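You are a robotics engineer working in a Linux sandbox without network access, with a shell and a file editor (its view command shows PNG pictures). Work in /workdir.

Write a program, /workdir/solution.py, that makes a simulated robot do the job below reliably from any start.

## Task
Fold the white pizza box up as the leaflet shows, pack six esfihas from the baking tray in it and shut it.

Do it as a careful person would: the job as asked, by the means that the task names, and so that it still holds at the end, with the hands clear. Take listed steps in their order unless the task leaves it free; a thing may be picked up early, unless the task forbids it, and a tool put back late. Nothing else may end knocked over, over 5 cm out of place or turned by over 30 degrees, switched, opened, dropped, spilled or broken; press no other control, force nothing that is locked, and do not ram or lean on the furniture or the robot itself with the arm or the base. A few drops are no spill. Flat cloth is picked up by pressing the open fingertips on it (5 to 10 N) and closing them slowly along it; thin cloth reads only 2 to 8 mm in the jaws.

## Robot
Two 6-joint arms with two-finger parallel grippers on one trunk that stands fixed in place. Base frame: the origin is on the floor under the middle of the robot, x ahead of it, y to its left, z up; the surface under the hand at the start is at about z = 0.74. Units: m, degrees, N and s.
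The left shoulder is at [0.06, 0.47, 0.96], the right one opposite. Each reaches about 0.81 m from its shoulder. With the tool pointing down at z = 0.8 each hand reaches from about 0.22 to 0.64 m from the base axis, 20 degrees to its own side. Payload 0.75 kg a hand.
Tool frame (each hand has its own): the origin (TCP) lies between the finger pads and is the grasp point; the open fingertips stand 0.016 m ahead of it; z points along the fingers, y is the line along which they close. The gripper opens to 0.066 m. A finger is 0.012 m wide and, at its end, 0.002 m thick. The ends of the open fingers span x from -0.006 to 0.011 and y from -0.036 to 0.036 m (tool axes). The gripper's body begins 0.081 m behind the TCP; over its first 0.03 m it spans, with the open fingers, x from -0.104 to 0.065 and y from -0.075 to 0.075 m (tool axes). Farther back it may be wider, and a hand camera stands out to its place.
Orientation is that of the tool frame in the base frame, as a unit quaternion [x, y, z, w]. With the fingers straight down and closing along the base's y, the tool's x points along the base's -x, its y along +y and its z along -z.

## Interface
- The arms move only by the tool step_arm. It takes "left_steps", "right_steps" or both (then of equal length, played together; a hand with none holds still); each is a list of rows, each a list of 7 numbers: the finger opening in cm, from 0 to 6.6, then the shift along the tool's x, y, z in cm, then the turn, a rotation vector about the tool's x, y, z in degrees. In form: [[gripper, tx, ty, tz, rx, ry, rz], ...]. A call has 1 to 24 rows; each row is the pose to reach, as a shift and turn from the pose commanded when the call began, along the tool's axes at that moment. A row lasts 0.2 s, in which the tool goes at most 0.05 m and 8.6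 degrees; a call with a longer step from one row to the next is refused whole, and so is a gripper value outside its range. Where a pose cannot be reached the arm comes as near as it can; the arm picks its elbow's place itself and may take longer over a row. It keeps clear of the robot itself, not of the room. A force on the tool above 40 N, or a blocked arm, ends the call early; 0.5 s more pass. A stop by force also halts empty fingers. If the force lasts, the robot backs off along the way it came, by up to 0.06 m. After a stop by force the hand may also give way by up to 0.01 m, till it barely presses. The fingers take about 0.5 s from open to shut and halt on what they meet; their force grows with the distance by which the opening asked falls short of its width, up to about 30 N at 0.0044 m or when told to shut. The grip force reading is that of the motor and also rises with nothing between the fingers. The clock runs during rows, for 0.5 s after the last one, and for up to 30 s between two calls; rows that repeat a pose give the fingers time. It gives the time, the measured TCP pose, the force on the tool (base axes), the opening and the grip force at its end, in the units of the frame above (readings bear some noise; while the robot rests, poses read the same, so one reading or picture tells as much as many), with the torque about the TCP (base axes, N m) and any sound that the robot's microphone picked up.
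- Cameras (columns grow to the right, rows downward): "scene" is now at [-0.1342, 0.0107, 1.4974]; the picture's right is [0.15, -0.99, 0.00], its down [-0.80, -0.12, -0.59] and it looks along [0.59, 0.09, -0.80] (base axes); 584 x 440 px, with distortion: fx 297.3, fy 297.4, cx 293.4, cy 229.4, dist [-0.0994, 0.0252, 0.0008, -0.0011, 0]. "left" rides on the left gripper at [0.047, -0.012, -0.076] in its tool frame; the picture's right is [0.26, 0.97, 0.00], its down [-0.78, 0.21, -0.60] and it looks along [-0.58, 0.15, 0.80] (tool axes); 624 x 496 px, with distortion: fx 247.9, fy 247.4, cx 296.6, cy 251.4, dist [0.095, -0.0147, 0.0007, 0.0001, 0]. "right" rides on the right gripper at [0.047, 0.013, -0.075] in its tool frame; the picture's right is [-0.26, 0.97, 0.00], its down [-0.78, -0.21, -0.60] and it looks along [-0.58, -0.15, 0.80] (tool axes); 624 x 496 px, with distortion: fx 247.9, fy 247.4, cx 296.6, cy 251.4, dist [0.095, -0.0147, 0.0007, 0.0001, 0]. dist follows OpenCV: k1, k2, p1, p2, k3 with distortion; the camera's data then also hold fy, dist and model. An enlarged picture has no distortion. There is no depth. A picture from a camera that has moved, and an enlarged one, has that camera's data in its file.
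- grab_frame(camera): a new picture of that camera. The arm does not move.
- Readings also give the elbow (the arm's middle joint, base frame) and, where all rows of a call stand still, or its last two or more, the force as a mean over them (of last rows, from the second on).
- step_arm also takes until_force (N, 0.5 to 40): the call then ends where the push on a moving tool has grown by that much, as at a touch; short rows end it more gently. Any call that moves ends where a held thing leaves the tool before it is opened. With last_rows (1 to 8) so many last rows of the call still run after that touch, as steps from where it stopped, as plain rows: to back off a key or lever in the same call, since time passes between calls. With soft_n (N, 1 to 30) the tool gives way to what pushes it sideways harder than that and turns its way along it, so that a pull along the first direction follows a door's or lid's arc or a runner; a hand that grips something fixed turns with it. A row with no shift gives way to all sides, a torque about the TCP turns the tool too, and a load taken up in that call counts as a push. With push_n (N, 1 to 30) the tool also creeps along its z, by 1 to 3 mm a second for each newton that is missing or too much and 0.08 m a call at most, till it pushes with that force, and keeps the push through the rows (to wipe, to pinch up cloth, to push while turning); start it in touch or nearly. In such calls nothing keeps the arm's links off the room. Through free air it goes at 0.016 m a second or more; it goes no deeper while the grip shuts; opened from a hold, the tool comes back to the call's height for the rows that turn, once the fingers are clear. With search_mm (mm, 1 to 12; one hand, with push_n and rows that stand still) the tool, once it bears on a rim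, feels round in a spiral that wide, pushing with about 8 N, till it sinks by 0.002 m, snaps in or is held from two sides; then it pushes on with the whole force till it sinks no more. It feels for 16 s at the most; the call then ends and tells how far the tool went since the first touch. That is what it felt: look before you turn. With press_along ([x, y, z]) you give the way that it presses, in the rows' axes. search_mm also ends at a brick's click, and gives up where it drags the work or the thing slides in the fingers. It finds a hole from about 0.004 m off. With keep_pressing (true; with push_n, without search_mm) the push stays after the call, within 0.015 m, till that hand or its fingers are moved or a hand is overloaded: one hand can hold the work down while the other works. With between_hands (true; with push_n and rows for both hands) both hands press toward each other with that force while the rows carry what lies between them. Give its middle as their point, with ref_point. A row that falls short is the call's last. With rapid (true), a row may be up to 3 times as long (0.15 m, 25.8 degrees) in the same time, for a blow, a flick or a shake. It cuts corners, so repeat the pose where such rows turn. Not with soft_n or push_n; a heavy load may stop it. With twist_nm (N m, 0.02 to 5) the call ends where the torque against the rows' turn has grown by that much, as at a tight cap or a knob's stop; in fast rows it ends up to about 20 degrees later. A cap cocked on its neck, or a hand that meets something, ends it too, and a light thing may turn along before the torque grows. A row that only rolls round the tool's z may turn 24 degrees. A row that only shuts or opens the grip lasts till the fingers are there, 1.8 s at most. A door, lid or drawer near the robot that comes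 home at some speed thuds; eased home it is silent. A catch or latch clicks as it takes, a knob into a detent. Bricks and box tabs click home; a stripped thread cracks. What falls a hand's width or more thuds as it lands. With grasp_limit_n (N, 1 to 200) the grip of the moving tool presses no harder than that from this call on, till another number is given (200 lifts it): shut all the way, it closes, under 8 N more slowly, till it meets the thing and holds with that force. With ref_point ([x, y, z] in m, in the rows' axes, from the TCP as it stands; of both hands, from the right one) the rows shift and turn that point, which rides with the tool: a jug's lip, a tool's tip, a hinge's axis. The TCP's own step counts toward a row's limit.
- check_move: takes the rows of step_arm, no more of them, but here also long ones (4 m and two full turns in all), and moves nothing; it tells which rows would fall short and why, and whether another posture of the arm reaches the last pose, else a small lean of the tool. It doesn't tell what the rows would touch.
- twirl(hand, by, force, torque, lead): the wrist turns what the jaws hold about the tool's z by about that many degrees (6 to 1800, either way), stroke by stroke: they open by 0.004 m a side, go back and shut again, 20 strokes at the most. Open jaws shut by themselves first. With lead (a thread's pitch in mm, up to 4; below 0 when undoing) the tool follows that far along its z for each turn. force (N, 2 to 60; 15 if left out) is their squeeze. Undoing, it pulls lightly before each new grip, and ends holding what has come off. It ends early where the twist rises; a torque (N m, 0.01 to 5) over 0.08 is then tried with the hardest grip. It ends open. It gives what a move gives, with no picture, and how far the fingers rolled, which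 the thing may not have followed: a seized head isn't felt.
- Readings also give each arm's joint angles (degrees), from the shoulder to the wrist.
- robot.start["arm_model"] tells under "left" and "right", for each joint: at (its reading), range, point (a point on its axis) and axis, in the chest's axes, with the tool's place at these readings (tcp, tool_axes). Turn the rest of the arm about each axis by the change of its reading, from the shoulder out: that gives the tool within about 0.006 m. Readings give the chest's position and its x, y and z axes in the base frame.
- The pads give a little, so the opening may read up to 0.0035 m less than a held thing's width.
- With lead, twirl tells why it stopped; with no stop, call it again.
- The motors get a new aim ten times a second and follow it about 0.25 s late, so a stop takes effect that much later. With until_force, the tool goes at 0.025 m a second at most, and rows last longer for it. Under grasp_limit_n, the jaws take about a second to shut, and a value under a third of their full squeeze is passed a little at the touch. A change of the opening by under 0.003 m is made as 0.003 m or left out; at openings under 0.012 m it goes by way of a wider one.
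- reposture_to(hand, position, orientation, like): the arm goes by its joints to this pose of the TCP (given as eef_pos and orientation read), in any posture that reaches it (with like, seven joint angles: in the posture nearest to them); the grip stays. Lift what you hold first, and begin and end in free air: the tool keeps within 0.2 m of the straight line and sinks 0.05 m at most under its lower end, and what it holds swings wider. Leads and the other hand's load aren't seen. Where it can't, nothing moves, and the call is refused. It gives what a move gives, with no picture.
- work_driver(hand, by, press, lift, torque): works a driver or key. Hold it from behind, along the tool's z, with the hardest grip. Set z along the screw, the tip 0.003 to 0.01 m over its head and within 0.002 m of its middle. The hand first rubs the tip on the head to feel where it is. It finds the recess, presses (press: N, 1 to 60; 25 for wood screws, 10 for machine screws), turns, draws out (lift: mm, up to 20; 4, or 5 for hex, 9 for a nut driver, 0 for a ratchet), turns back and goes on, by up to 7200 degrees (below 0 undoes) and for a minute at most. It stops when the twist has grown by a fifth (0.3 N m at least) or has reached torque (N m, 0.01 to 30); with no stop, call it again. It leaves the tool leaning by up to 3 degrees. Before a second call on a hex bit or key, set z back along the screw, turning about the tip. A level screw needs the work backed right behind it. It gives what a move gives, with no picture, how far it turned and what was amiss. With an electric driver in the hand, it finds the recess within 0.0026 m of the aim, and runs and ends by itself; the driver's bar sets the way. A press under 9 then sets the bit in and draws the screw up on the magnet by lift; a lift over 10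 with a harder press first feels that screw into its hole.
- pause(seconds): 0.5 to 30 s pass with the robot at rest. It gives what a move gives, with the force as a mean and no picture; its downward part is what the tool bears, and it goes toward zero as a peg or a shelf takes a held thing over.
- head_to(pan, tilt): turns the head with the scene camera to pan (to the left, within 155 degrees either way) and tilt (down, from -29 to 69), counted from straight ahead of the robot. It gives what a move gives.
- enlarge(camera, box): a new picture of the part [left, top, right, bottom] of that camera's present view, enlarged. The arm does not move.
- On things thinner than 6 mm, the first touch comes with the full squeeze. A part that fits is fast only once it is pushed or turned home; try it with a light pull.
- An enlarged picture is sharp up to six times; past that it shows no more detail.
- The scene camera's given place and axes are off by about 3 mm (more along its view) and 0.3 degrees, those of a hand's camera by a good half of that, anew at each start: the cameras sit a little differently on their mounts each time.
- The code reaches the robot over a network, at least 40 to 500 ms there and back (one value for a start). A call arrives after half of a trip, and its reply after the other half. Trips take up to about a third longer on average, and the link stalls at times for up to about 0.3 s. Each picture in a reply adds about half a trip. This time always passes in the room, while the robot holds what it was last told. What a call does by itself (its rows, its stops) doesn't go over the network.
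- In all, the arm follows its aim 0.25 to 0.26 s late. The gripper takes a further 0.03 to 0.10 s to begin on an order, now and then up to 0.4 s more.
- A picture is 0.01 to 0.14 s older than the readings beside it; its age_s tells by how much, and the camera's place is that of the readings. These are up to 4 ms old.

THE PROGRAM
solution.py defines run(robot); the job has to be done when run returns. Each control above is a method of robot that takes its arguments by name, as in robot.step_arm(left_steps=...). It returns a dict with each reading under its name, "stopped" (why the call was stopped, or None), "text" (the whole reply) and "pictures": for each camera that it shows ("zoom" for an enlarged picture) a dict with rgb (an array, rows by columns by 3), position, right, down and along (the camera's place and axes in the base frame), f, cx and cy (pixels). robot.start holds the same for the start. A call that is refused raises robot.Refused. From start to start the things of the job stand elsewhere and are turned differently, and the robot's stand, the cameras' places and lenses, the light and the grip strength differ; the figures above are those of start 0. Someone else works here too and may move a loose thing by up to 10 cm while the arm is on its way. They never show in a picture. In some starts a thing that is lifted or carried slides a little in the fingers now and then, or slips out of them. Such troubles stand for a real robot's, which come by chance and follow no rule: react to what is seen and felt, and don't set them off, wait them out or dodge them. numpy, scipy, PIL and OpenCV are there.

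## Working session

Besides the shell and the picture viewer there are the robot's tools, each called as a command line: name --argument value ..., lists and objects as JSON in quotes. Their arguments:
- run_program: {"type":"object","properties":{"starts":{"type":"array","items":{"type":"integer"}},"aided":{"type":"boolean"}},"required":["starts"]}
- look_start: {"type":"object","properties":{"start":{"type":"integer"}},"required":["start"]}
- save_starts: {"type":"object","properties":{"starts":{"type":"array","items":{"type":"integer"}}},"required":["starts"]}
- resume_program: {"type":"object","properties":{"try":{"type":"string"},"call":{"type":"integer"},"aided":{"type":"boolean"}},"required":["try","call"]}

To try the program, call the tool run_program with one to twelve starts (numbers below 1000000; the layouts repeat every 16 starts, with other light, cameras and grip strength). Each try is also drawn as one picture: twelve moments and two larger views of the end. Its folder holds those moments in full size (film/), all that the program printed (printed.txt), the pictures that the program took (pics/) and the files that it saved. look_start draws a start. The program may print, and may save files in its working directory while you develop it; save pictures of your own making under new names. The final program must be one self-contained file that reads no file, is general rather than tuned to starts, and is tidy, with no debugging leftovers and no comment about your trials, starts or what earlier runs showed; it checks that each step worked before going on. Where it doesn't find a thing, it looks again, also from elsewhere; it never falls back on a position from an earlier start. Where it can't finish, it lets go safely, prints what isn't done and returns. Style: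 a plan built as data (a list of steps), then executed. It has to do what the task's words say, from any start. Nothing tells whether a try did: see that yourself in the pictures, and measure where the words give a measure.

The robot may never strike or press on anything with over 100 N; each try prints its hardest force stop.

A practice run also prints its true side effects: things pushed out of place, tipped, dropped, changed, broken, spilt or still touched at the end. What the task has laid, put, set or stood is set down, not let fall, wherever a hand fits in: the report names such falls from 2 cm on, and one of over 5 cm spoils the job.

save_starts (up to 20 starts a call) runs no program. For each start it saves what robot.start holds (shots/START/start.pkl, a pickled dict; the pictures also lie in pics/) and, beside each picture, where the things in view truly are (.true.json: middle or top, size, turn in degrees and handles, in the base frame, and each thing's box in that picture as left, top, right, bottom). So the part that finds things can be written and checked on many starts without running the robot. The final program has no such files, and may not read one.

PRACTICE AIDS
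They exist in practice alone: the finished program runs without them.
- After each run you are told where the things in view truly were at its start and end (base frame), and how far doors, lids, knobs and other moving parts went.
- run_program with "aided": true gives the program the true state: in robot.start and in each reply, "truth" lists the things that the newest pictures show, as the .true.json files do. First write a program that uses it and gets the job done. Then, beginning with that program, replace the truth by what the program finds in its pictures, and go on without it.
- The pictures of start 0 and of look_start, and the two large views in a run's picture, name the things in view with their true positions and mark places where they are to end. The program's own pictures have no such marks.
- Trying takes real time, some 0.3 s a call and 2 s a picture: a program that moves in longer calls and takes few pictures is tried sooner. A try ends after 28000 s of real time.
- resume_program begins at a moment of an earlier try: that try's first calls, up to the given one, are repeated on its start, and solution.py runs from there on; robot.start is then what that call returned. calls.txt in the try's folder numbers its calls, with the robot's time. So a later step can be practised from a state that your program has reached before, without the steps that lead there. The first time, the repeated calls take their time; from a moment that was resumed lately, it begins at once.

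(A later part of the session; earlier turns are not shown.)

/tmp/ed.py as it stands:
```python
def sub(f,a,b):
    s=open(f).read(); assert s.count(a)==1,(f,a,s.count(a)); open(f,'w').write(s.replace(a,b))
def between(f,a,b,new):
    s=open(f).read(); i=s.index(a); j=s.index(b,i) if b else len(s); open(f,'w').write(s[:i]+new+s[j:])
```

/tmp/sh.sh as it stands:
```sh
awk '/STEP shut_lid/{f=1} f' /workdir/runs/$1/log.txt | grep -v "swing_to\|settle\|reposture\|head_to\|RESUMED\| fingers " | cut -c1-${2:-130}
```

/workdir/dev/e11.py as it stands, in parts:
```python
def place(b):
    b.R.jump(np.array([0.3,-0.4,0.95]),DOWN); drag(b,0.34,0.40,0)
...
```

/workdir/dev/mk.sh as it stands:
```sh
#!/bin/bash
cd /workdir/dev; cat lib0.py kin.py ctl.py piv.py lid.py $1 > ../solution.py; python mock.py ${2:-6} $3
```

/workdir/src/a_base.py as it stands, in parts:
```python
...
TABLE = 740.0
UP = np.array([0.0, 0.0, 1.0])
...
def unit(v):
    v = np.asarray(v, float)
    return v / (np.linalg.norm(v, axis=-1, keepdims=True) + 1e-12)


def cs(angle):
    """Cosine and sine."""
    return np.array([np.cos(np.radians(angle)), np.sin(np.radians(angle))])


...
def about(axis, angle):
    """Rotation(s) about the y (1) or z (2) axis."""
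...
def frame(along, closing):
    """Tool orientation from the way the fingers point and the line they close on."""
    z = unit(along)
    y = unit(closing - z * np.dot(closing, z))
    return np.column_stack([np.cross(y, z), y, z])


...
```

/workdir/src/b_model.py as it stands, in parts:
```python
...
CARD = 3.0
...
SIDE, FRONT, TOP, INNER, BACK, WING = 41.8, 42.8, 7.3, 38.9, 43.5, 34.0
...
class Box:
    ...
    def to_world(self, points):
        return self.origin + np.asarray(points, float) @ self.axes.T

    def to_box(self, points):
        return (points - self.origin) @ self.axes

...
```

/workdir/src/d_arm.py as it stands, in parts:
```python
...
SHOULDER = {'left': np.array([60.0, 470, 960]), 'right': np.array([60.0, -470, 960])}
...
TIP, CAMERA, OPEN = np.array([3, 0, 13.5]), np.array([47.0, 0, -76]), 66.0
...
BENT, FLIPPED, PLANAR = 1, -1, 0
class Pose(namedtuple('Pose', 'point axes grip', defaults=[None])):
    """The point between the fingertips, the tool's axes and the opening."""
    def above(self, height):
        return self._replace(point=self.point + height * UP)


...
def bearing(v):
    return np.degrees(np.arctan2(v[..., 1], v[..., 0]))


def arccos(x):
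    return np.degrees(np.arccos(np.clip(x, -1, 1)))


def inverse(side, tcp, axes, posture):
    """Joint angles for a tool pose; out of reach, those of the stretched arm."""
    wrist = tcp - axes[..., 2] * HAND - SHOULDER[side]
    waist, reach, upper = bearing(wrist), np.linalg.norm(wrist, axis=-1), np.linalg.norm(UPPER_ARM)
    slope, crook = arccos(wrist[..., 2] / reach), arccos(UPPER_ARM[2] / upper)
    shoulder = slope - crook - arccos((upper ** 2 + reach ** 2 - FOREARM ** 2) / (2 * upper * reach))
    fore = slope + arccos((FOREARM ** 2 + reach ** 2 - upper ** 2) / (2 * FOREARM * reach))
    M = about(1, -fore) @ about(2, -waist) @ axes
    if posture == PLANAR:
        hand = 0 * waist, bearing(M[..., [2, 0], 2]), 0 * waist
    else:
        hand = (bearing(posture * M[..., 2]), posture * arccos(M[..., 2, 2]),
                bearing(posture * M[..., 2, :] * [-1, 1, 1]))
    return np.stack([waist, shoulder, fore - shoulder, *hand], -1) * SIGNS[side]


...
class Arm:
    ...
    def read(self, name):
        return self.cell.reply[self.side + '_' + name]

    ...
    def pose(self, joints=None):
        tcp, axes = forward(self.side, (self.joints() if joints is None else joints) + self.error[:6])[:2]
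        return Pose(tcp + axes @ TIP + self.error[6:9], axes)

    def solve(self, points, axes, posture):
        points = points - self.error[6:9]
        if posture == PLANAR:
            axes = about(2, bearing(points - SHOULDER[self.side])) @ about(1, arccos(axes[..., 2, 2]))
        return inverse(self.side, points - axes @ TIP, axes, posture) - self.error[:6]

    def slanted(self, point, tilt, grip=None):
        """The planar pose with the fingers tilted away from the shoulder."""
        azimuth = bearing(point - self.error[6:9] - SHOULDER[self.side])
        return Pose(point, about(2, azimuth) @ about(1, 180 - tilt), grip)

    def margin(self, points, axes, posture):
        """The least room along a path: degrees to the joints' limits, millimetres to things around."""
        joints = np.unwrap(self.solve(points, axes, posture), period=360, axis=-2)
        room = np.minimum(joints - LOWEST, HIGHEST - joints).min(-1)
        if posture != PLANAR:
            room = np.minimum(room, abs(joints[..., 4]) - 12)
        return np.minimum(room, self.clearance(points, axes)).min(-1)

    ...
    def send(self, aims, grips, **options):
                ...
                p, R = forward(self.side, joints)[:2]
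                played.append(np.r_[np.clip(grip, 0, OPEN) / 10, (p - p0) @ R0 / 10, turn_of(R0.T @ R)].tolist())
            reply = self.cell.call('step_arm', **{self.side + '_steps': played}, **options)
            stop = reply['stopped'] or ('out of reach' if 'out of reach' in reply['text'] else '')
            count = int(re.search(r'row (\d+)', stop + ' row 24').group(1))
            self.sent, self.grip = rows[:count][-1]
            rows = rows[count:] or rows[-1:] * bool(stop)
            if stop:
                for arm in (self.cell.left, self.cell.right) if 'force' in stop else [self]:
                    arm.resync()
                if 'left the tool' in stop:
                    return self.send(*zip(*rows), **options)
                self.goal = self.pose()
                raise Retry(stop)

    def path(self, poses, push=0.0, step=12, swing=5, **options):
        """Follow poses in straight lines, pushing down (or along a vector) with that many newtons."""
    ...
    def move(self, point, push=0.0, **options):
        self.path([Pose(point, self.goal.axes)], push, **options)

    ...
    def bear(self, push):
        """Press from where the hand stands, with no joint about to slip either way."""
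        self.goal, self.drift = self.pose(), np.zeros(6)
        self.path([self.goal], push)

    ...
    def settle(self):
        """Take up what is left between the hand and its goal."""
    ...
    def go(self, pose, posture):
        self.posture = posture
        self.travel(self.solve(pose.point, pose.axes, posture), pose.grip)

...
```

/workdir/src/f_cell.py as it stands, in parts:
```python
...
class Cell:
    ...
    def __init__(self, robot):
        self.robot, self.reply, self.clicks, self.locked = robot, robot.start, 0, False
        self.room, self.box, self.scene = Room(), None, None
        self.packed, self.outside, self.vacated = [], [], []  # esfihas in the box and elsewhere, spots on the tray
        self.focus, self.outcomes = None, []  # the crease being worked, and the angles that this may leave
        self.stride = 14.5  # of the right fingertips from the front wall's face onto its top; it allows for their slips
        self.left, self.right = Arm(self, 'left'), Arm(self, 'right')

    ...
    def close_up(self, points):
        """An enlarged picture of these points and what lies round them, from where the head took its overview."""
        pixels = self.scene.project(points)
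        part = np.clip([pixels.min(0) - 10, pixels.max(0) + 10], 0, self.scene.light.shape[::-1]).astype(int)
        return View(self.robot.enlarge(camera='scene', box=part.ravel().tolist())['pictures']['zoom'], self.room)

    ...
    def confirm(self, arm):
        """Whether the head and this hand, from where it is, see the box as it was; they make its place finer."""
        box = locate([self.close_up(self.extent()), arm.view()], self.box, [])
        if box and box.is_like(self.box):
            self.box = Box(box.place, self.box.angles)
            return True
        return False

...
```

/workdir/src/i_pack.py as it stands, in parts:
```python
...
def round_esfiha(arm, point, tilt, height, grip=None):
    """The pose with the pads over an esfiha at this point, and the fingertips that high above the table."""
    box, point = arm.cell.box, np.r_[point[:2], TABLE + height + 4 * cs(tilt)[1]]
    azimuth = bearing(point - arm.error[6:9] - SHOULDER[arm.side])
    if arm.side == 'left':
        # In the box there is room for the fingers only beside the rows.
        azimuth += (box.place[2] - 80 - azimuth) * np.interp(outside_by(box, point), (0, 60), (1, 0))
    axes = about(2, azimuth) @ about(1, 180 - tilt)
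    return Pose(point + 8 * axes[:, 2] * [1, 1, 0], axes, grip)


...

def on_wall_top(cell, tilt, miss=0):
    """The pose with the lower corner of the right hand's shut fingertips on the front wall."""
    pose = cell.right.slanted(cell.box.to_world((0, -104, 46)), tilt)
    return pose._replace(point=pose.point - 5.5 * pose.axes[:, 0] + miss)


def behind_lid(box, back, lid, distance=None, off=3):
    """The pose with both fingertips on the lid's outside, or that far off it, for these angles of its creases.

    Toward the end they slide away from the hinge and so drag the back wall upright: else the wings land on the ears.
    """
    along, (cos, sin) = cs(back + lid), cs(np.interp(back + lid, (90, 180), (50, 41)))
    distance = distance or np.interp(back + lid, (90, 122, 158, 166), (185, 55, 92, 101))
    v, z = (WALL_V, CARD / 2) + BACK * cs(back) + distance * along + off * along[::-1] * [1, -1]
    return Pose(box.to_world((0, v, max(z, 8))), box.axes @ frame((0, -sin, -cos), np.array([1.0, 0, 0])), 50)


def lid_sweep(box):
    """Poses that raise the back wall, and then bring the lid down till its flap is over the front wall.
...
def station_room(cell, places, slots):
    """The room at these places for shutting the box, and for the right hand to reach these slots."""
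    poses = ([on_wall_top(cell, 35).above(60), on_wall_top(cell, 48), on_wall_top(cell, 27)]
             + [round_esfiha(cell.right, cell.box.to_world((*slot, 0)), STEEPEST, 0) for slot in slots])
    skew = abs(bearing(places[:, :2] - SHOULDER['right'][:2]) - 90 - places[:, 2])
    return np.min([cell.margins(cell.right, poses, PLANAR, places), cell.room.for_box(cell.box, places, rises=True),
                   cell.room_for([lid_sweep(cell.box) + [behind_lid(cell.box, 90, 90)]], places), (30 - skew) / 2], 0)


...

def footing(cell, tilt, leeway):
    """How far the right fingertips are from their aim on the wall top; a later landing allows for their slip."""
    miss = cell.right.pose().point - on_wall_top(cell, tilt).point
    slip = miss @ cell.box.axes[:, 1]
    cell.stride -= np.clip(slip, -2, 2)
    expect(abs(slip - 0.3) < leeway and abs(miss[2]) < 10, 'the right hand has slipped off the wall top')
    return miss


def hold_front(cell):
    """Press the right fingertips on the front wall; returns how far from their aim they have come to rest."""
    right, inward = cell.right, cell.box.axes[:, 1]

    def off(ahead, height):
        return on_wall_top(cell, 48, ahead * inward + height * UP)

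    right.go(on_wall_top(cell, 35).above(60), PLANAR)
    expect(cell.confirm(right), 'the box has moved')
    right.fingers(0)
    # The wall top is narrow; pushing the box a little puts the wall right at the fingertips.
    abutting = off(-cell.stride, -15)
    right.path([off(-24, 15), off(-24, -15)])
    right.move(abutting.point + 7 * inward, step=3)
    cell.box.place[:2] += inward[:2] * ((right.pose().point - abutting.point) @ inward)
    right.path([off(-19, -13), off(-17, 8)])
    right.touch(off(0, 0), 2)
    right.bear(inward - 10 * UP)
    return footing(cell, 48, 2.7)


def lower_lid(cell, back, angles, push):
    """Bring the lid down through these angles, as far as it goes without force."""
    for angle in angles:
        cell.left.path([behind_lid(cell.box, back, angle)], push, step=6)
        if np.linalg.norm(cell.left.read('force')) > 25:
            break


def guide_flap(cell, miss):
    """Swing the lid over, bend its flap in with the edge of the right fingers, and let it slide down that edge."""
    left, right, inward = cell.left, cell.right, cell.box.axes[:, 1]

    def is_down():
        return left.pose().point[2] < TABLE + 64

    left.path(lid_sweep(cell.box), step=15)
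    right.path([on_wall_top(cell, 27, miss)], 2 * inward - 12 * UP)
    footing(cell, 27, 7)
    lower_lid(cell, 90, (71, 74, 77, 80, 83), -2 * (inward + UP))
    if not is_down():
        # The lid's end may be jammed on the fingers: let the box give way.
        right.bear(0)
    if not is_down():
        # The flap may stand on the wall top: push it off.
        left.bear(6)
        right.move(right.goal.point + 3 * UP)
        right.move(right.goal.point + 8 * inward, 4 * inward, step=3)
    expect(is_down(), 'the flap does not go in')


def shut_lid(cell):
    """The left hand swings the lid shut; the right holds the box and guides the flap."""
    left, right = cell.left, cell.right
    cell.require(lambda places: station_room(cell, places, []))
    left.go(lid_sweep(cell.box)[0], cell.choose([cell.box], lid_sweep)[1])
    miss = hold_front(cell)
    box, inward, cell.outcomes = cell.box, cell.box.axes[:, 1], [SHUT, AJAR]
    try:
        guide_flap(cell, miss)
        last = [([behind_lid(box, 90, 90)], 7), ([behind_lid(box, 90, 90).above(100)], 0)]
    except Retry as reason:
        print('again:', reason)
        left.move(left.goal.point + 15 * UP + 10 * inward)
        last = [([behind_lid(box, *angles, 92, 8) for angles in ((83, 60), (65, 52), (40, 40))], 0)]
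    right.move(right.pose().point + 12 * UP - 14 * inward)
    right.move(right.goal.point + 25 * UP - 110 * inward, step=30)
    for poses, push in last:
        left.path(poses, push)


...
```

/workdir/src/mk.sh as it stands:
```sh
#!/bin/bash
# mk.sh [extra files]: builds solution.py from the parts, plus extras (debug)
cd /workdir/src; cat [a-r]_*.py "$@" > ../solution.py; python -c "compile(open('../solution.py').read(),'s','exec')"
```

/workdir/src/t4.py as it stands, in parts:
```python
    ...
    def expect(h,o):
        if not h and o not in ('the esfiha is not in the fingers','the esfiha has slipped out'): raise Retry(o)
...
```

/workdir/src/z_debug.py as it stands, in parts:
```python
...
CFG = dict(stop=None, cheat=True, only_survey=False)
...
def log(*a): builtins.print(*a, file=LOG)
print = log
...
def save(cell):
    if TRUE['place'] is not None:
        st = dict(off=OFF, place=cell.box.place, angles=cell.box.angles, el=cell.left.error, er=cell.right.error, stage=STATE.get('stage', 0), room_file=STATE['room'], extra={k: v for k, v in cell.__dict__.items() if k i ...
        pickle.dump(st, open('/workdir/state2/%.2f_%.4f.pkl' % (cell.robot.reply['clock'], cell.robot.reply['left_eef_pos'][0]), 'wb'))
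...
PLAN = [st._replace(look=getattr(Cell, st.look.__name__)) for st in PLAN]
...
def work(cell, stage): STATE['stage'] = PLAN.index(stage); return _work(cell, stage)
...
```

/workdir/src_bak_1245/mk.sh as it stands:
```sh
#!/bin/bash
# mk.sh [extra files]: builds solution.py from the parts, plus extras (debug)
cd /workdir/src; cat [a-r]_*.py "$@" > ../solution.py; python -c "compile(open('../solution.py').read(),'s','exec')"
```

```bash
cd /workdir/src; cat /tmp/ed.py
python - <<'E'
exec(open('/tmp/ed.py').read())
sub('d_arm.py',"hand = 0 * waist, bearing(M[..., [2, 0], 2]), 0 * waist","hand = 0 * waist, bearing(M[..., [2, 0], 2]), bearing(M[..., 1, [1, 0]])")
sub('d_arm.py',"""            axes = about(2, bearing(points - SHOULDER[self.side])) @ about(1, arccos(axes[..., 2, 2]))
""","""            aimed = about(2, bearing(points - SHOULDER[self.side])) @ about(1, arccos(axes[..., 2, 2]))
            axes = aimed @ about(2, bearing((np.swapaxes(aimed, -1, -2) @ axes)[..., 1, [1, 0]]))
""")
s=open('d_arm.py').read()
a=s.index("    def slanted("); b=s.index("    def margin(")
s=s[:a]+'''    def azimuth(self, point):
        return bearing(point - self.error[6:9] - SHOULDER[self.side])

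'''+s[b:]
open('d_arm.py','w').write(s)
sub('i_pack.py',"azimuth = bearing(point - arm.error[6:9] - SHOULDER[arm.side])","azimuth = arm.azimuth(point)")
sub('i_pack.py',"box.place[2] - 80 - azimuth","box.place[2] - 85 - azimuth")
s=open('i_pack.py').read()
a=s.index("def on_wall_top("); b=s.index("def behind_lid(")
s=s[:a]+'''def astride_front(cell, tilt, shift=(0, 0, 0)):
    """The right hand astride the front wall, leaning outward by this tilt.

    The lower fingertip abuts the wall's face, and the upper finger reaches a little way over its inner corner.
    """
    box, (cos, sin), depth = cell.box, cs(tilt), 6
    across, gap = np.array([0, cos, sin]), (TOP + CARD + depth * sin) / cos
    point = box.to_world((0, depth * sin - 97.7, 45.8 - depth * cos) - across * gap / 2 + shift)
    u, v = cs(cell.right.azimuth(point) - box.place[2])
    return Pose(point, box.axes @ frame((sin * u, sin * v, -cos * v), across), gap)


'''+s[b:]
s=s.replace("[on_wall_top(cell, 35).above(60), on_wall_top(cell, 48), on_wall_top(cell, 27)]","[astride_front(cell, 36).above(60), astride_front(cell, 52), astride_front(cell, 36)]")
a=s.index("def footing("); b=s.index("def lower_lid(")
s=s[:a]+'''def hold_front(cell):
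    """Set the right hand astride the front wall; pushing the box a little puts the wall right at the lower finger."""
    right, inward = cell.right, cell.box.axes[:, 1]
    right.go(astride_front(cell, 36).above(60)._replace(grip=OPEN), PLANAR)
    expect(cell.confirm(right), 'the box has moved')
    right.path([astride_front(cell, 52, (0, -12, z)) for z in (35, 11)])
    right.settle()
    right.path([astride_front(cell, 52, (0, 7, 11))], step=3)
    miss = right.pose().point - astride_front(cell, 52).point
    cell.box.place[:2] += inward[:2] * (miss @ inward)
    right.path([astride_front(cell, 52, (0, 2, -2))], 3, step=3)
    miss = cell.box.to_box(right.pose().point) - cell.box.to_box(astride_front(cell, 52).point)
    print('miss', miss)
    right.bear(5)
    return miss


'''+s[b:]
a=s.index("def guide_flap("); b=s.index("def shut_lid(")
s=s[:a]+'''def guide_flap(cell, miss):
    """Swing the lid over, bend its flap in with the back of the upper right finger, and let it slide down that."""
    left, right, inward = cell.left, cell.right, cell.box.axes[:, 1]
    snap(cell)
    left.path(lid_sweep(cell.box), step=15)
    snap(cell)
    for tilt in (44, 36):
        right.path([astride_front(cell, tilt, miss)], 5, swing=3)
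    snap(cell)
    lower_lid(cell, 90, (71, 74, 77, 80, 83), -2 * (inward + UP))
    snap(cell)
    expect(left.pose().point[2] < TABLE + 64, 'the flap does not go in')


'''+s[b:]
s=s.replace("""    right.move(right.pose().point + 12 * UP - 14 * inward)
    right.move(right.goal.point + 25 * UP - 110 * inward, step=30)
""","""    right.move(right.pose().point + 16 * UP - 12 * inward, step=4)
    right.move(right.goal.point + 25 * UP - 110 * inward, step=30)
""")
open('i_pack.py','w').write(s)
sub('f_cell.py',"        self.stride = 14.5  # of the right fingertips from the front wall's face onto its top; it allows for their slips\n","")
E
cat > cfg.py <<'E'
CFG['cheat']=False
def snap(cell): cell.close_up(cell.box.to_world(list(product((-60, 60), (-200, 0), (0, 160)))))
def _r(cell): log(work(cell, PLAN[-1]))
CFG['resume']=_r
E
./mk.sh z_debug.py; cat t2.py mock.py; grep -n "slanted\|on_wall_top\|stride" *.py
```

```text
def sub(f,a,b):
    s=open(f).read(); assert s.count(a)==1,(f,a,s.count(a)); open(f,'w').write(s.replace(a,b))
def between(f,a,b,new):
    s=open(f).read(); i=s.index(a); j=s.index(b,i) if b else len(s); open(f,'w').write(s[:i]+new+s[j:])
exec(open('/workdir/src/t0.py').read())
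src=open('/workdir/src/mock.py').read().replace("G={}; exec(compile(open('/workdir/solution.py').read(),'/workdir/solution.py','exec'),G)","G=globals()").split("if __name__")[0]; exec(src)
"""Dry run: arms follow exactly; pictures are the start pictures."""
import sys,pickle,numpy as np,os
from scipy.spatial.transform import Rotation as Rot
G={}; exec(compile(open('/workdir/solution.py').read(),'/workdir/solution.py','exec'),G)
class Robot:
    class Refused(Exception): pass
    def __init__(s,n):
        s.start=pickle.load(open('/workdir/shots/%d/start.pkl'%n,'rb')); s.s=dict(s.start); s.n=0; s.cmd={}; s.q={}; s.pics=0
    def set(s,h,p,R,like,g=None):
        c=[G['inverse'](h,p*1000,R,k) for k in (1,-1)]; q=min(c,key=lambda q:np.abs(q-like).sum()); s.cmd[h]=(p,R); s.q[h]=q
        q=q+G['sag_and_friction'](h,q)[0]; p,R=G['forward'](h,q)[:2]
        s.s=dict(s.s); s.s[h+'_eef_pos']=(p/1000).tolist(); s.s[h+'_orientation']=Rot.from_matrix(R).as_quat().tolist(); s.s[h+'_joint angles']=np.insert(q,2,0).tolist(); s.s['clock']+=1; s.s[h+'_gripper_force']=5
        if g is not None: s.s[h+'_gripper_width']=g
    def reposture_to(s,hand,position,orientation,like): s.n+=1; s.set(hand,np.array(position),Rot.from_quat(orientation).as_matrix(),np.delete(like,2)); return s.s
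    def step_arm(s,**k):
        s.n+=1
        for h in('left','right'):
            if h+'_steps' in k:
                rows=np.array(k[h+'_steps']); assert len(rows)<=24; p,R=s.cmd.get(h) or (np.array(s.s[h+'_eef_pos']),Rot.from_quat(s.s[h+'_orientation']).as_matrix()); q=np.delete(s.s[h+'_joint angles'],2); last=np.zeros(7)
                for r in rows:
                    assert np.linalg.norm(r[1:4]-last[1:4])<5 and np.degrees((Rot.from_rotvec(r[4:],degrees=True).inv()*Rot.from_rotvec(last[4:],degrees=True)).magnitude())<8.6,'long row'
                    last=r
                    s.set(h,p+R@r[1:4]/100,R@Rot.from_rotvec(np.radians(r[4:])).as_matrix(),q,r[0]/100); q=s.q[h]
        return s.s
    def grab_frame(s,camera): s.pics+=1; return s.start
    def pause(s,seconds): return s.s
    def head_to(s,pan,tilt): return s.s
if __name__=='__main__':
    r=Robot(int(sys.argv[1])); os.chdir('/tmp'); G['run'](r); print('calls',r.n)
g_fold.py:41:    def astride(self, angle, radius, grip=0):
g_fold.py:46:        return [self.astride(angle, radius) for angle in steps(start, end, 7)]
g_fold.py:132:        return cell.room_for([pry_poses(crease, 40, 36) + first * ([later.astride(70, 70, 40)] + later.arc(65, 140, 7))
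g_fold.py:156:    arm.path([crease.astride(angle, radius, 16)])
g_fold.py:157:    arm.path([crease.astride(angle, 65, 16)])
g_fold.py:176:    arm.path([crease.astride(70, SIDE - depth)], 5, step=3)
g_fold.py:274:    arm.path([crease.astride(54, radius)], 2, step=4)
g_fold.py:332:    arm.path([crease.astride(42, 28)], 3, step=4)
g_fold.py:335:    arm.path([crease.astride(62, 28, 16)])
g_fold.py:336:    arm.path([crease.astride(60, 72, 18), crease.astride(60, 105, 18)])
h_move.py:11:        return [crease.astride(angle, 70, 32), crease.astride(angle, 17, 32), crease.astride(angle, 17)]
h_move.py:13:    return way + [crease.astride(48, length_of(crease.name) - depth - 4)]
h_move.py:27:                yield (crease, [crease.at(64, 8, -42, 28, OUTSIDE), crease.astride(48, 24)],
i_pack.py:45:def astride_front(cell, tilt, shift=(0, 0, 0)):
i_pack.py:46:    """The right hand astride the front wall, leaning outward by this tilt.
i_pack.py:87:    poses = ([astride_front(cell, 36).above(60), astride_front(cell, 52), astride_front(cell, 36)]
i_pack.py:202:    """Set the right hand astride the front wall; pushing the box a little puts the wall right at the lower finger."""
i_pack.py:204:    right.go(astride_front(cell, 36).above(60)._replace(grip=OPEN), PLANAR)
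i_pack.py:206:    right.path([astride_front(cell, 52, (0, -12, z)) for z in (35, 11)])
i_pack.py:208:    right.path([astride_front(cell, 52, (0, 7, 11))], step=3)
i_pack.py:209:    miss = right.pose().point - astride_front(cell, 52).point
i_pack.py:211:    right.path([astride_front(cell, 52, (0, 2, -2))], 3, step=3)
i_pack.py:212:    miss = cell.box.to_box(right.pose().point) - cell.box.to_box(astride_front(cell, 52).point)
i_pack.py:233:        right.path([astride_front(cell, tilt, miss)], 5, swing=3)
```

```bash
cd /workdir/src; python - <<'E'
exec(open('/tmp/ed.py').read())
between('i_pack.py',"    box, (cos, sin), depth = cell.box, cs(tilt), 6","def behind_lid(",'''    box, corner, depth = cell.box, np.array([0, -97.7, 45.8]), 6
    along = about(2, cell.right.azimuth(box.to_world(corner)) - box.place[2]) @ about(1, 180 - tilt)[:, 2]
    _, sin, cos = unit(along * [0, 1, -1])
    across, gap = np.array([0, cos, sin]), (TOP + CARD + depth * sin) / cos
    point = corner + depth * np.array([0, sin, -cos]) - across * gap / 2 + shift
    return Pose(box.to_world(point), box.axes @ frame(along, across), gap)


''')
s=open('i_pack.py').read().replace("(cell, 52","(cell, 54").replace("(cell, 36","(cell, 38").replace("(44, 36)","(46, 38)")
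open('i_pack.py','w').write(s)
E
./mk.sh z_debug.py
```

```text
(no output)
```

resume_program --try "110_start1" --call 1003 --aided true

```text
start 1: the program ran to its end; ended at 2065 s after 234 calls; force stops 0; side effects: none; picture: runs/117_start1/film.png
truly, at the start (base frame, m): white pizza box middle [0.351, 0.308, 0.741], turned -6.0 degrees; esfiha middle [0.427, -0.12, 0.753], turned 131.0 degrees; white pizza box inside top [0.351, 0.31, 0.743], turned -6.0 degrees; esfiha middle [0.467, -0.049, 0.753], turned 81.0 degrees; esfiha middle [0.324, 0.031, 0.753], turned -119.0 degrees; esfiha middle [0.356, -0.08, 0.753], turned 31.0 degrees; esfiha middle [0.284, -0.04, 0.753], turned -69.0 degrees; esfiha middle [0.396, -0.009, 0.753], turned -19.0 degrees; white pizza box right side middle [0.474, 0.296, 0.741], turned to 0.0 degrees (shut 90.0, open 0.0); white pizza box right front ear middle [0.46, 0.166, 0.741], turned to 0.0 degrees (shut 90.0, open 0.0); white pizza box front wall middle [0.338, 0.181, 0.741], turned to -0.0 degrees (shut 90.0, open 0.0); white pizza box wall top middle [0.336, 0.156, 0.741], turned to 0.0 degrees (shut 90.0, open 0.0); white pizza box right back ear middle [0.486, 0.423, 0.741], turned to 0.0 degrees (shut 90.0, open 0.0); leaflet middle [0.682, 0.249, 0.873], turned -84.0 degrees; white pizza box inner wall middle [0.333, 0.132, 0.741], turned to 0.0 degrees (shut 90.0, open 0.0); white pizza box back wall middle [0.364, 0.436, 0.741], turned to -0.0 degrees (shut 90.0, open 0.0)
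truly, at the end (base frame, m): white pizza box middle [0.382, 0.202, 0.741], turned -19.0 degrees; esfiha middle [0.438, 0.249, 0.752], turned -166.0 degrees; white pizza box inside top [0.382, 0.203, 0.743], turned -19.0 degrees; esfiha middle [0.358, 0.279, 0.752], turned -68.0 degrees; esfiha middle [0.422, 0.192, 0.752], turned -112.0 degrees; esfiha middle [0.351, 0.224, 0.752], turned 32.0 degrees; esfiha middle [0.394, 0.139, 0.752], turned -6.0 degrees; esfiha middle [0.321, 0.163, 0.752], turned 107.0 degrees; white pizza box lid flap middle [0.428, 0.333, 0.986], turned to 55.5 degrees (shut 90.0, open 0.0); white pizza box left lid wing middle [0.333, 0.354, 0.879], turned to 91.0 degrees (shut 90.0, open 0.0); white pizza box lid middle [0.43, 0.338, 0.874], turned to 38.4 degrees (shut 90.0, open 0.0); white pizza box right lid wing middle [0.516, 0.29, 0.879], turned to 89.7 degrees (shut 90.0, open 0.0); white pizza box left back ear middle [0.344, 0.326, 0.763], turned to 86.2 degrees (shut 90.0, open 0.0); white pizza box back wall middle [0.422, 0.316, 0.757], turned to 47.0 degrees (shut 90.0, open 0.0)
truly, parts that move: white pizza box right side turns from 90 (shut) to 0 (open) degrees: 0 at the start, 0 to 91.4 on the way, 89.7 at the end; white pizza box right front ear turns from 90 (shut) to 0 (open) degrees: 0 at the start, 0 to 89.6 on the way, 89.5 at the end; white pizza box front wall turns from 90 (shut) to 0 (open) degrees: -0 at the start, -0 to 90 on the way, 89.4 at the end; white pizza box wall top turns from 90 (shut) to 0 (open) degrees: 0 at the start, 0 to 95.1 on the way, 94.9 at the end; white pizza box right back ear turns from 90 (shut) to 0 (open) degrees: 0 at the start, 0 to 89.5 on the way, 86.2 at the end; white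 pizza box inner wall turns from 90 (shut) to 0 (open) degrees: 0 at the start, 0 to 87.7 on the way, 84.1 at the end; white pizza box back wall turns from 90 (shut) to 0 (open) degrees: -0 at the start, -0 to 90.6 on the way, 47 at the end; white pizza box lid flap turns from 90 (shut) to 0 (open) degrees: 55.2 at the start, 53.2 to 67.5 on the way, 55.5 at the end
done calls 232 real 482 f=56 nW=91 l=38 fW=90 nbe=86 bw=47 fbe=86 fs=90 wt=95 iw=84 fw=89 nfe=90 ns=90 ffe=90
```

```bash
cd /workdir; bash /tmp/sh.sh 117_start1 170 | head -70; ls runs/117_start1/pics | head -30
```

```text
STEP shut_lid call 2 real 1
 confirm right True 8 pic 3 t 1692 place 342 225 -10 d 1.6 2.0 -0.6  
   9 hold_front r @ 2 -109 46 e 2 1 3 F -2 -4 3 g 24.9 0N  box 340 223 -10  
   13 hold_front r @ 1 -104 41 e 1 -2 -2 F -3 -10 3 g 24.9 0N  box 342 234 -10  
   14 hold_front r @ 0 -103 31 e 0 -1 0 F -4 -10 8 g 25.6 4N  box 342 235 -10  
miss [ 0.2  1.5 -1.5]
   15 bear r @ -0 -104 30 e -1 -0 -1 F 1 2 2 g 26.0 4N  box 342 235 -10  
   17 guide_flap l @ 3 282 142 e 2 263 60 F 6 5 -4 g 50.0 0N l=8 box 342 234 -10  
   18 guide_flap l @ 2 74 117 e 0 54 34 F 1 1 5 g 50.0 0N l=26 bw=91 box 342 233 -10  
   19 guide_flap l @ -1 22 82 e -2 2 -1 F -2 2 3 g 50.0 0N l=69 box 342 233 -10  
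   21 guide_flap r @ -0 -103 34 e -0 -2 1 F 0 2 0 g 19.8 5N  box 342 232 -10  ['stopped in row 4 (right hand): the held thing left the tool; the commanded pose is now the
   22 guide_flap r @ -1 -103 33 e -1 -2 1 F -1 -5 5 g 19.6 5N  box 342 232 -10  
   23 guide_flap r @ -0 -103 33 e -0 -2 -1 F -4 -7 8 g 17.5 3N f=66 box 342 232 -10  
   25 lower_lid l @ -1 24 84 e -2 8 5 F -1 1 2 g 50.0 0N  box 342 232 -10  ['stopped in row 1 (right hand): the held thing left the tool; the commanded pose is now the me
   26 lower_lid l @ -1 22 84 e 0 5 5 F -7 16 20 g 50.7 2N f=68 l=67 box 344 231 -11  
again: the flap does not go in
   28 shut_lid l @ -1 26 95 e 1 -0 1 F -1 -1 -4 g 50.0 0N f=56 l=62 box 344 231 -11  
   29 shut_lid r @ -2 -107 66 e -2 7 17 F 4 11 -4 g 16.3 0N  box 344 230 -11  
   30 shut_lid r @ 1 -219 87 e 1 5 13 F 4 6 -4 g 16.3 0N nbe=89 bw=89 fbe=90 box 344 230 -11  
   31 shut_lid l @ -2 165 119 e 0 1 0 F -4 -2 2 g 50.0 0N l=38 bw=48 box 344 230 -11  
 LID 40 pic 9 t 1745 place 342 231 -11 d -1.6 1.3 -0.7 bw=50 l=37 f=55 
STEP shut_lid call 40 real 88
 confirm right True 46 pic 11 t 1758 place 346 232 -11 d 2.2 2.7 -0.7  
   47 hold_front r @ 2 -108 47 e 2 1 4 F -2 -4 3 g 25.1 0N  box 344 230 -11  
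   51 hold_front r @ 1 -103 41 e 0 -2 -2 F -4 -9 3 g 25.1 1N  box 346 241 -11  
   52 hold_front r @ 1 -103 31 e 1 -1 1 F -4 -10 8 g 26.0 3N  box 347 242 -11  
miss [ 1.1  1.4 -1.2]
   53 bear r @ 1 -104 30 e 0 -1 -1 F 2 5 3 g 26.0 3N  box 347 242 -11  
   55 guide_flap l @ 1 33 77 e -1 13 -5 F 5 1 -3 g 50.0 0N l=69 bw=91 box 346 240 -11  
   56 guide_flap l @ 1 22 82 e -1 1 -0 F 4 2 -3 g 50.0 0N  box 346 240 -11  
   58 guide_flap r @ 1 -103 34 e 1 -2 1 F -0 1 2 g 18.6 25N  box 347 240 -11  ['stopped in row 4 (right hand): the held thing left the tool; the commanded pose is now the
   59 guide_flap r @ 1 -103 34 e 1 -2 1 F -5 -11 13 g 18.6 24N  box 347 240 -11  
   60 guide_flap r @ 2 -103 35 e 1 -1 0 F -6 -10 10 g 15.0 30N f=62 box 347 240 -11  
   62 lower_lid l @ 0 21 84 e -0 5 5 F -10 16 26 g 50.7 3N f=64 l=68 box 347 240 -11  
again: the flap does not go in
   64 shut_lid l @ 1 27 92 e 0 2 -2 F 0 -0 -3 g 50.0 0N f=56 l=65 box 347 240 -11  
   65 shut_lid r @ 5 -106 51 e 1 1 0 F 3 11 -5 g 17.5 0N l=63 bw=86 box 347 232 -13  
   66 shut_lid r @ 8 -217 77 e 2 -0 1 F 3 7 -4 g 17.5 0N nbe=89 fbe=89 box 347 232 -13  
   67 shut_lid l @ -6 172 117 e -2 2 -2 F -4 -2 2 g 50.0 0N l=39 bw=49 box 347 232 -13  
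 LID 76 pic 17 t 1804 place 346 232 -13 d -1.6 0.7 -0.1 bw=51 l=36 f=55 BAD bw 51/49 l 36/39
STEP shut_lid call 76 real 165
 confirm right True 82 pic 19 t 1814 place 349 234 -13 d 2.1 2.2 -0.1  BAD l 36/39
   83 hold_front r @ 3 -108 47 e 2 2 4 F -2 -2 3 g 25.1 0N  box 347 232 -13  
   87 hold_front r @ 3 -104 41 e 2 -2 -2 F -4 -9 3 g 25.1 1N  box 350 243 -13  
   88 hold_front r @ 1 -103 30 e -0 -1 0 F -4 -8 8 g 25.8 2N  box 350 243 -13  
miss [-0.   1.3 -1.8]
   89 bear r @ 1 -103 30 e 0 -0 -0 F -1 1 5 g 26.0 3N  box 350 243 -13  
   91 guide_flap l @ 1 34 77 e -0 13 -5 F 6 2 -3 g 49.6 0N l=69 bw=91 box 350 241 -12  
   92 guide_flap l @ 1 22 82 e -0 1 -0 F 5 2 -3 g 49.6 0N  box 350 241 -12  
   94 guide_flap r @ 0 -102 30 e 1 -3 -2 F -4 -11 11 g 21.7 3N  box 350 239 -13  
   95 guide_flap r @ 0 -102 31 e 0 -3 -3 F -4 -11 10 g 18.2 4N f=63 l=67 box 350 239 -13  
   97 lower_lid l @ -0 23 84 e -1 5 5 F -6 15 18 g 49.8 0N  box 350 239 -13  
   98 lower_lid l @ 0 23 84 e 0 10 9 F -2 1 4 g 50.0 1N f=60 wt=95 iw=86 box 350 239 -13  ['stopped in row 3 (right hand): the held thing left the tool; the commanded pos
   99 lower_lid l @ 0 23 84 e 1 9 9 F -4 20 28 g 51.3 6N  box 351 238 -13  
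again: the flap does not go in
   101 shut_lid l @ 0 23 90 e 1 1 0 F -0 0 -5 g 49.6 0N f=56 l=64 box 351 239 -13  
   102 shut_lid r @ -0 -103 47 e 2 -2 -1 F 6 14 -10 g 16.0 32N f=53 l=69 bw=89 iw=84 box 352 224 -14 1 
   103 shut_lid r @ 6 -168 87 e 8 3 14 F 4 8 -4 g 17.9 0N l=58 nbe=89 bw=77 box 346 185 -15 3 
   104 shut_lid l @ -15 217 119 e 0 -0 1 F -5 -3 2 g 49.6 0N l=39 box 346 185 -15 3 
 LID 113 pic 25 t 1862 place 347 188 -14 d 1.1 3.2 0.8 bw=49 l=35 f=53 BAD l 35/39
STEP shut_lid call 113 real 245
 MOVE
 confirm left True 117 pic 27 t 1875 place 344 189 -14 d -1.7 4.1 0.8  BAD iw 90/84 wt 88/95
 hover fs 102 0 +1 +1 117 pic 27 t 1875 place 344 189 -14 d -1.7 4.1 0.8  BAD iw 90/84 wt 88/95
   118 move_box l @ 99 4 19 e -1 -0 1 F 1 -0 2 g 31.5 0N ffe=90 box 346 185 -15 3 
   119 move_box l @ 100 3 19 e 0 -1 0 F -7 5 2 g 1.9 33N fs=90 box 346 184 -14 2 
   121 move_box l @ 100 2 18 e -1 1 -1 F -9 5 3 g 2.1 32N  box 390 197 -19 2 
   122 move_box l @ 103 2 72 e 0 1 0 F 0 -0 -4 g 31.9 0N  box 390 196 -19  
 LID 128 pic 29 t 1890 place 388 197 -19 d -1.9 1.4 -0.7  BAD bw 49/47 l 35/38
STEP shut_lid call 128 real 272
1072_zoom.json
1072_zoom.png
1074_scene.json
1074_scene.png
1079_zoom.json
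1079_zoom.png
1080_right.json
1080_right.png
1088_zoom.json
1088_zoom.png
1092_zoom.json
1092_zoom.png
1096_zoom.json
1096_zoom.png
1099_zoom.json
1099_zoom.png
1111_scene.json
1111_scene.png
1112_zoom.json
1112_zoom.png
1117_zoom.json
1117_zoom.png
1118_right.json
1118_right.png
1126_zoom.json
1126_zoom.png
1129_zoom.json
1129_zoom.png
1133_zoom.json
1133_zoom.png
```

```bash
cd /workdir/runs/117_start1/pics; python -c "
from PIL import Image
ims=[Image.open(f'{n}_zoom.png') for n in (1088,1092,1096,1099)]; print(ims[0].size)
w,h=ims[0].size; o=Image.new('RGB',(2*w,2*h))
for i,im in enumerate(ims): o.paste(im.point(lambda v:int(255*(v/255)**0.6)),((i%2)*w,(i//2)*h))
o.save('/tmp/z.png')"
```

```text
(584, 443)
```

View /tmp/z.png

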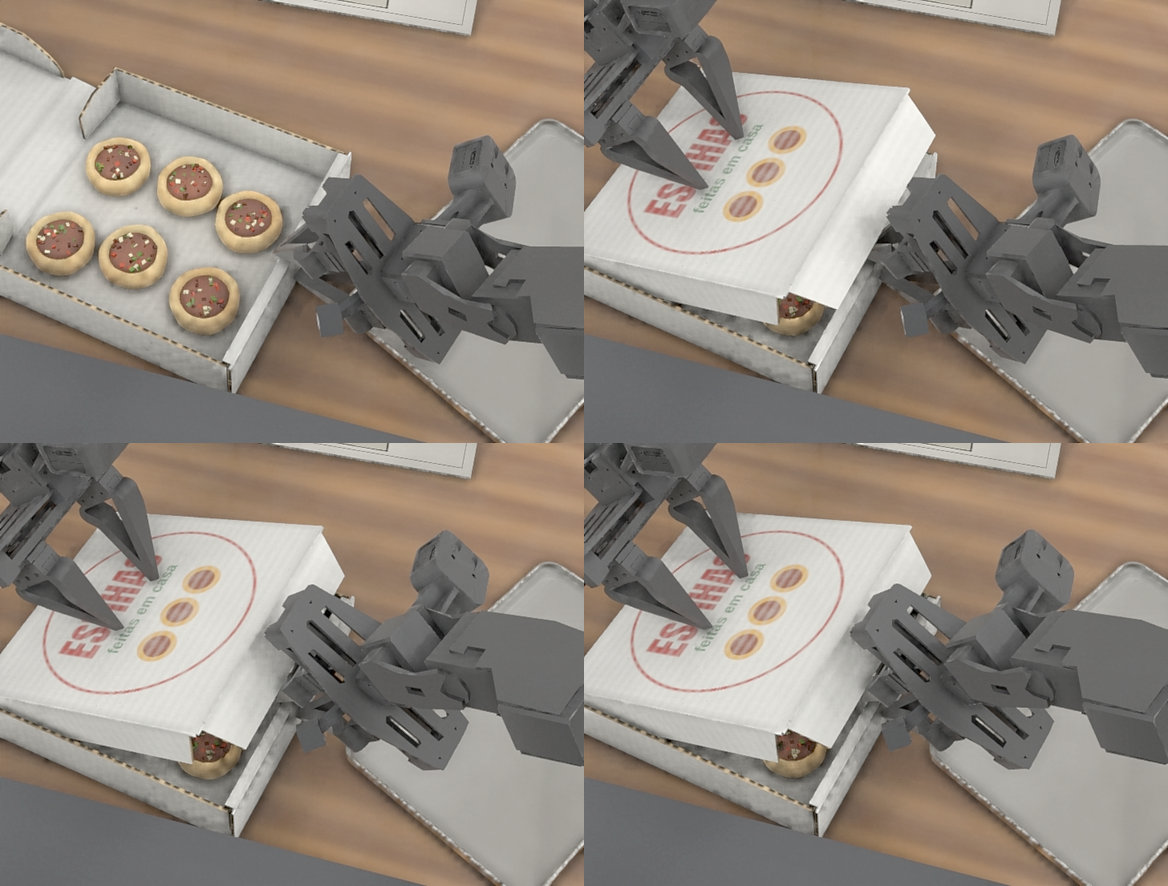

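```bash
cd /workdir/src; python - <<'E'
exec(open('/tmp/ed.py').read())
sub('d_arm.py',"for arm in (self.cell.left, self.cell.right) if 'force' in stop else [self]:","for arm in (self.cell.left, self.cell.right) if reply['stopped'] else [self]:")
between('i_pack.py',"def guide_flap(","def shut_lid(",'''def guide_flap(cell, miss):
    """Swing the lid over, bend its flap in with the back of the upper right finger, and let it slide down that."""
    left, right, inward = cell.left, cell.right, cell.box.axes[:, 1]

    def pivot(*tilts):
        poses = [astride_front(cell, tilt, miss) for tilt in tilts]
        right.path([pose._replace(grip=pose.grip - 3) for pose in poses], 6, swing=3, grasp_limit_n=5)

    left.path(lid_sweep(cell.box), step=15)
    pivot(46, 38)
    pivot(32, 26)
    snap(cell)
    lower_lid(cell, 90, (71, 74, 77), -2 * (inward + UP))
    pivot(33, 40)
    lower_lid(cell, 90, (80, 83), -2 * (inward + UP))
    snap(cell)
    expect(left.pose().point[2] < TABLE + 64, 'the flap does not go in')


''')
sub('i_pack.py',"""    right.move(right.pose().point + 16 * UP - 12 * inward, step=4)
""","""    right.path([Pose(right.pose().point + 14 * UP - 14 * inward, right.goal.axes, right.width + 8)], step=4)
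""")
E
cat > cfg.py <<'E'
CFG['cheat']=False
ALLOWANCE=6
def snap(cell): cell.close_up(cell.box.to_world(list(product((-60, 60), (-200, 0), (0, 160)))))
def _r(cell): log(work(cell, PLAN[-1]))
CFG['resume']=_r
E
./mk.sh z_debug.py
```

```text
(no output)
```

resume_program --try "110_start1" --call 1003 --aided true

```text
start 1: the program ran to its end; ended at 1817 s after 76 calls; force stops 2, the hardest at 43 N; side effects: none; picture: runs/118_start1/film.png
truly, at the start (base frame, m): white pizza box middle [0.351, 0.308, 0.741], turned -6.0 degrees; esfiha middle [0.427, -0.12, 0.753], turned 131.0 degrees; white pizza box inside top [0.351, 0.31, 0.743], turned -6.0 degrees; esfiha middle [0.467, -0.049, 0.753], turned 81.0 degrees; esfiha middle [0.324, 0.031, 0.753], turned -119.0 degrees; esfiha middle [0.356, -0.08, 0.753], turned 31.0 degrees; esfiha middle [0.284, -0.04, 0.753], turned -69.0 degrees; esfiha middle [0.396, -0.009, 0.753], turned -19.0 degrees; white pizza box right side middle [0.474, 0.296, 0.741], turned to 0.0 degrees (shut 90.0, open 0.0); white pizza box right front ear middle [0.46, 0.166, 0.741], turned to 0.0 degrees (shut 90.0, open 0.0); white pizza box front wall middle [0.338, 0.181, 0.741], turned to -0.0 degrees (shut 90.0, open 0.0); white pizza box wall top middle [0.336, 0.156, 0.741], turned to 0.0 degrees (shut 90.0, open 0.0); white pizza box right back ear middle [0.486, 0.423, 0.741], turned to 0.0 degrees (shut 90.0, open 0.0); leaflet middle [0.682, 0.249, 0.873], turned -84.0 degrees; white pizza box inner wall middle [0.333, 0.132, 0.741], turned to 0.0 degrees (shut 90.0, open 0.0); white pizza box back wall middle [0.364, 0.436, 0.741], turned to -0.0 degrees (shut 90.0, open 0.0)
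truly, at the end (base frame, m): white pizza box middle [0.344, 0.225, 0.741], turned -14.0 degrees; esfiha middle [0.391, 0.281, 0.752], turned -155.0 degrees; white pizza box inside top [0.344, 0.226, 0.743], turned -14.0 degrees; esfiha middle [0.311, 0.301, 0.752], turned -59.0 degrees; esfiha middle [0.384, 0.219, 0.752], turned -103.0 degrees; esfiha middle [0.311, 0.243, 0.752], turned 39.0 degrees; esfiha middle [0.361, 0.165, 0.752], turned -3.0 degrees; esfiha middle [0.285, 0.18, 0.752], turned 113.0 degrees; white pizza box lid flap middle [0.373, 0.349, 0.987], turned to 55.7 degrees (shut 90.0, open 0.0); white pizza box lid middle [0.376, 0.359, 0.876], turned to 39.1 degrees (shut 90.0, open 0.0); white pizza box left lid wing middle [0.278, 0.365, 0.879], turned to 91.2 degrees (shut 90.0, open 0.0); white pizza box right lid wing middle [0.466, 0.32, 0.879], turned to 89.9 degrees (shut 90.0, open 0.0); white pizza box left back ear middle [0.293, 0.345, 0.763], turned to 86.0 degrees (shut 90.0, open 0.0); white pizza box back wall middle [0.372, 0.342, 0.758], turned to 49.0 degrees (shut 90.0, open 0.0); white pizza box right back ear middle [0.443, 0.308, 0.763], turned to 87.1 degrees (shut 90.0, open 0.0)
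truly, parts that move: white pizza box right side turns from 90 (shut) to 0 (open) degrees: 0 at the start, 0 to 91.4 on the way, 90.6 at the end; white pizza box right front ear turns from 90 (shut) to 0 (open) degrees: 0 at the start, 0 to 0 on the way, 0 at the end; white pizza box front wall turns from 90 (shut) to 0 (open) degrees: -0 at the start, -0 to 89.4 on the way, 89.3 at the end; white pizza box wall top turns from 90 (shut) to 0 (open) degrees: 0 at the start, 0 to 91.9 on the way, 91.8 at the end; white pizza box right back ear turns from 90 (shut) to 0 (open) degrees: 0 at the start, 0 to 89.4 on the way, 87.1 at the end; white pizza box inner wall turns from 90 (shut) to 0 (open) degrees: 0 at the start, 0 to 87.6 on the way, 87.2 at the end; white pizza box back wall turns from 90 (shut) to 0 (open) degrees: -0 at the start, -0 to 90.6 on the way, 49 at the end; white pizza box lid flap turns from 90 (shut) to 0 (open) degrees: 55.2 at the start, 55.1 to 95.8 on the way, 55.7 at the end
done calls 74 real 162 f=56 nW=91 l=39 fW=90 nbe=86 bw=49 fbe=87 fs=91 wt=92 iw=87 fw=89 nfe=90 ns=89
```

```bash
cd /workdir; bash /tmp/sh.sh 118_start1 150 | head -60
```

```text
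STEP shut_lid call 2 real 1
 confirm right True 8 pic 3 t 1692 place 341 225 -10 d 1.3 2.1 -0.6  
   9 hold_front r @ 2 -109 45 e 2 1 2 F -2 -3 2 g 24.9 0N  box 340 223 -10  
   13 hold_front r @ 0 -104 42 e 1 -2 -1 F -3 -10 2 g 24.9 1N  box 342 234 -10  
   14 hold_front r @ -0 -102 31 e -0 -0 0 F -3 -8 8 g 25.8 3N  box 342 234 -10  
miss [-0.1  1.7 -1.5]
   15 bear r @ 0 -103 30 e 0 -0 -0 F -1 1 6 g 26.0 4N  box 342 235 -10  
   16 guide_flap l @ 3 282 142 e 2 263 60 F 4 4 -4 g 50.0 0N l=8 box 342 234 -10  
   17 guide_flap l @ 0 73 117 e 0 54 34 F 1 0 4 g 50.0 0N l=27 bw=91 box 343 234 -10  
   18 guide_flap l @ -1 20 82 e -1 2 -1 F -1 2 3 g 50.0 0N l=69 box 343 234 -10  
   19 pivot r @ -0 -103 33 e -0 -2 -2 F -3 -6 8 g 17.5 4N f=67 l=68 box 343 232 -11  
   20 pivot r @ -2 -102 33 e -2 -2 -3 F 1 2 1 g 14.4 3N f=88 l=66 box 343 231 -11  ['stopped in row 7 (right hand): the held thing left the tool; the 
   21 pivot r @ -2 -102 33 e -1 -2 -3 F -2 -3 8 g 14.4 4N  box 343 231 -11  
   23 lower_lid l @ -0 21 85 e 2 4 6 F -7 14 20 g 50.9 3N f=94 box 344 230 -11  
   24 lower_lid l @ -0 21 84 e 3 7 9 F -5 17 24 g 50.7 2N f=96 box 345 228 -11  
   25 pivot r @ -2 -101 25 e 2 -7 -9 F 4 9 -2 g 21.1 8N f=81 l=69 box 345 224 -11  
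   26 lower_lid l @ -1 21 82 e 4 7 17 F -2 2 3 g 50.2 0N  box 346 223 -11  ['stopped in row 3 (left hand): the force on the tool passed its limit at 4
again: stopped in row 3 (left hand): the force on the tool passed its limit at 43 N (the readings are from after the stop); the commanded pose is now 
   27 shut_lid l @ 1 31 98 e 1 0 1 F -0 -1 -4 g 50.0 0N f=56 l=61 box 346 223 -11  
   28 shut_lid r @ 1 -112 40 e 2 1 1 F 4 10 -4 g 28.3 0N  box 345 221 -12  
   29 shut_lid r @ 4 -223 66 e 2 -0 2 F 4 7 -4 g 28.3 0N bw=87 fbe=89 box 345 221 -12  
   30 shut_lid l @ -9 173 119 e -0 1 1 F -4 -2 2 g 50.0 0N l=38 bw=49 box 345 221 -12  
 LID 39 pic 6 t 1750 place 344 222 -12 d -1.5 1.4 -0.6 bw=51 l=36 f=55 BAD l 36/38 bw 51/49
STEP shut_lid call 39 real 81
 confirm right True 45 pic 8 t 1762 place 348 223 -12 d 2.5 2.6 -0.6  BAD l 36/38
   46 hold_front r @ 3 -108 46 e 2 1 2 F -4 -5 3 g 25.8 0N  box 345 221 -12  
   50 hold_front r @ 2 -104 42 e 1 -1 -1 F -2 -10 3 g 26.0 1N  box 348 233 -12  
   51 hold_front r @ -1 -103 30 e -0 -0 -0 F -4 -10 8 g 26.0 4N  box 349 233 -12  
miss [-0.4  1.5 -2.4]
   52 bear r @ -1 -102 30 e -0 0 0 F -0 2 4 g 26.2 5N  box 349 233 -12  
   53 guide_flap l @ 1 34 78 e -1 13 -5 F 6 1 -2 g 50.0 0N l=69 bw=91 box 348 231 -12  
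   54 guide_flap l @ -1 23 82 e -2 2 -0 F 0 2 -4 g 50.0 0N  box 348 231 -12  
   55 pivot r @ -1 -102 31 e -0 -2 -2 F -2 -8 9 g 18.6 3N f=64 l=67 box 348 230 -12  
   56 pivot r @ -1 -102 32 e -0 -2 -3 F -2 -1 0 g 16.1 3N f=73 l=66 box 348 230 -12  ['stopped in row 4 (right hand): the held thing left the tool; th
   57 pivot r @ -1 -102 29 e -1 -3 -6 F -5 -8 6 g 14.8 4N f=82 l=68 box 348 228 -13  
   59 lower_lid l @ 0 23 86 e 1 4 7 F -8 15 21 g 50.7 3N f=88 l=66 box 349 227 -13  
   60 pivot r @ -2 -101 26 e 0 -6 -7 F 4 10 0 g 20.5 8N f=79 l=69 box 350 225 -13  
   61 lower_lid l @ 1 21 82 e 3 9 16 F -1 1 2 g 50.0 1N  box 350 224 -13  ['stopped in row 4 (left hand): the force on the tool passed its limit at 41
again: stopped in row 4 (left hand): the force on the tool passed its limit at 41 N (the readings are from after the stop); the commanded pose is now 
   62 shut_lid l @ 3 32 98 e 2 1 1 F 1 -1 -5 g 50.0 1N f=56 l=61 box 350 224 -13  
   63 shut_lid r @ 3 -112 41 e 3 1 -0 F 4 10 -5 g 27.9 0N  box 350 222 -14  
   64 shut_lid r @ 5 -222 66 e 2 1 0 F 3 6 -4 g 27.9 0N bw=87 fbe=89 box 350 222 -14  
   65 shut_lid l @ -7 172 120 e 0 1 1 F -5 -2 2 g 50.0 0N l=39 bw=49 box 350 222 -14  
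 LID 74 pic 11 t 1812 place 348 222 -14 d -2.5 0.7 -0.1 bw=52 l=36 f=55 BAD l 36/39 bw 52/49
False
```

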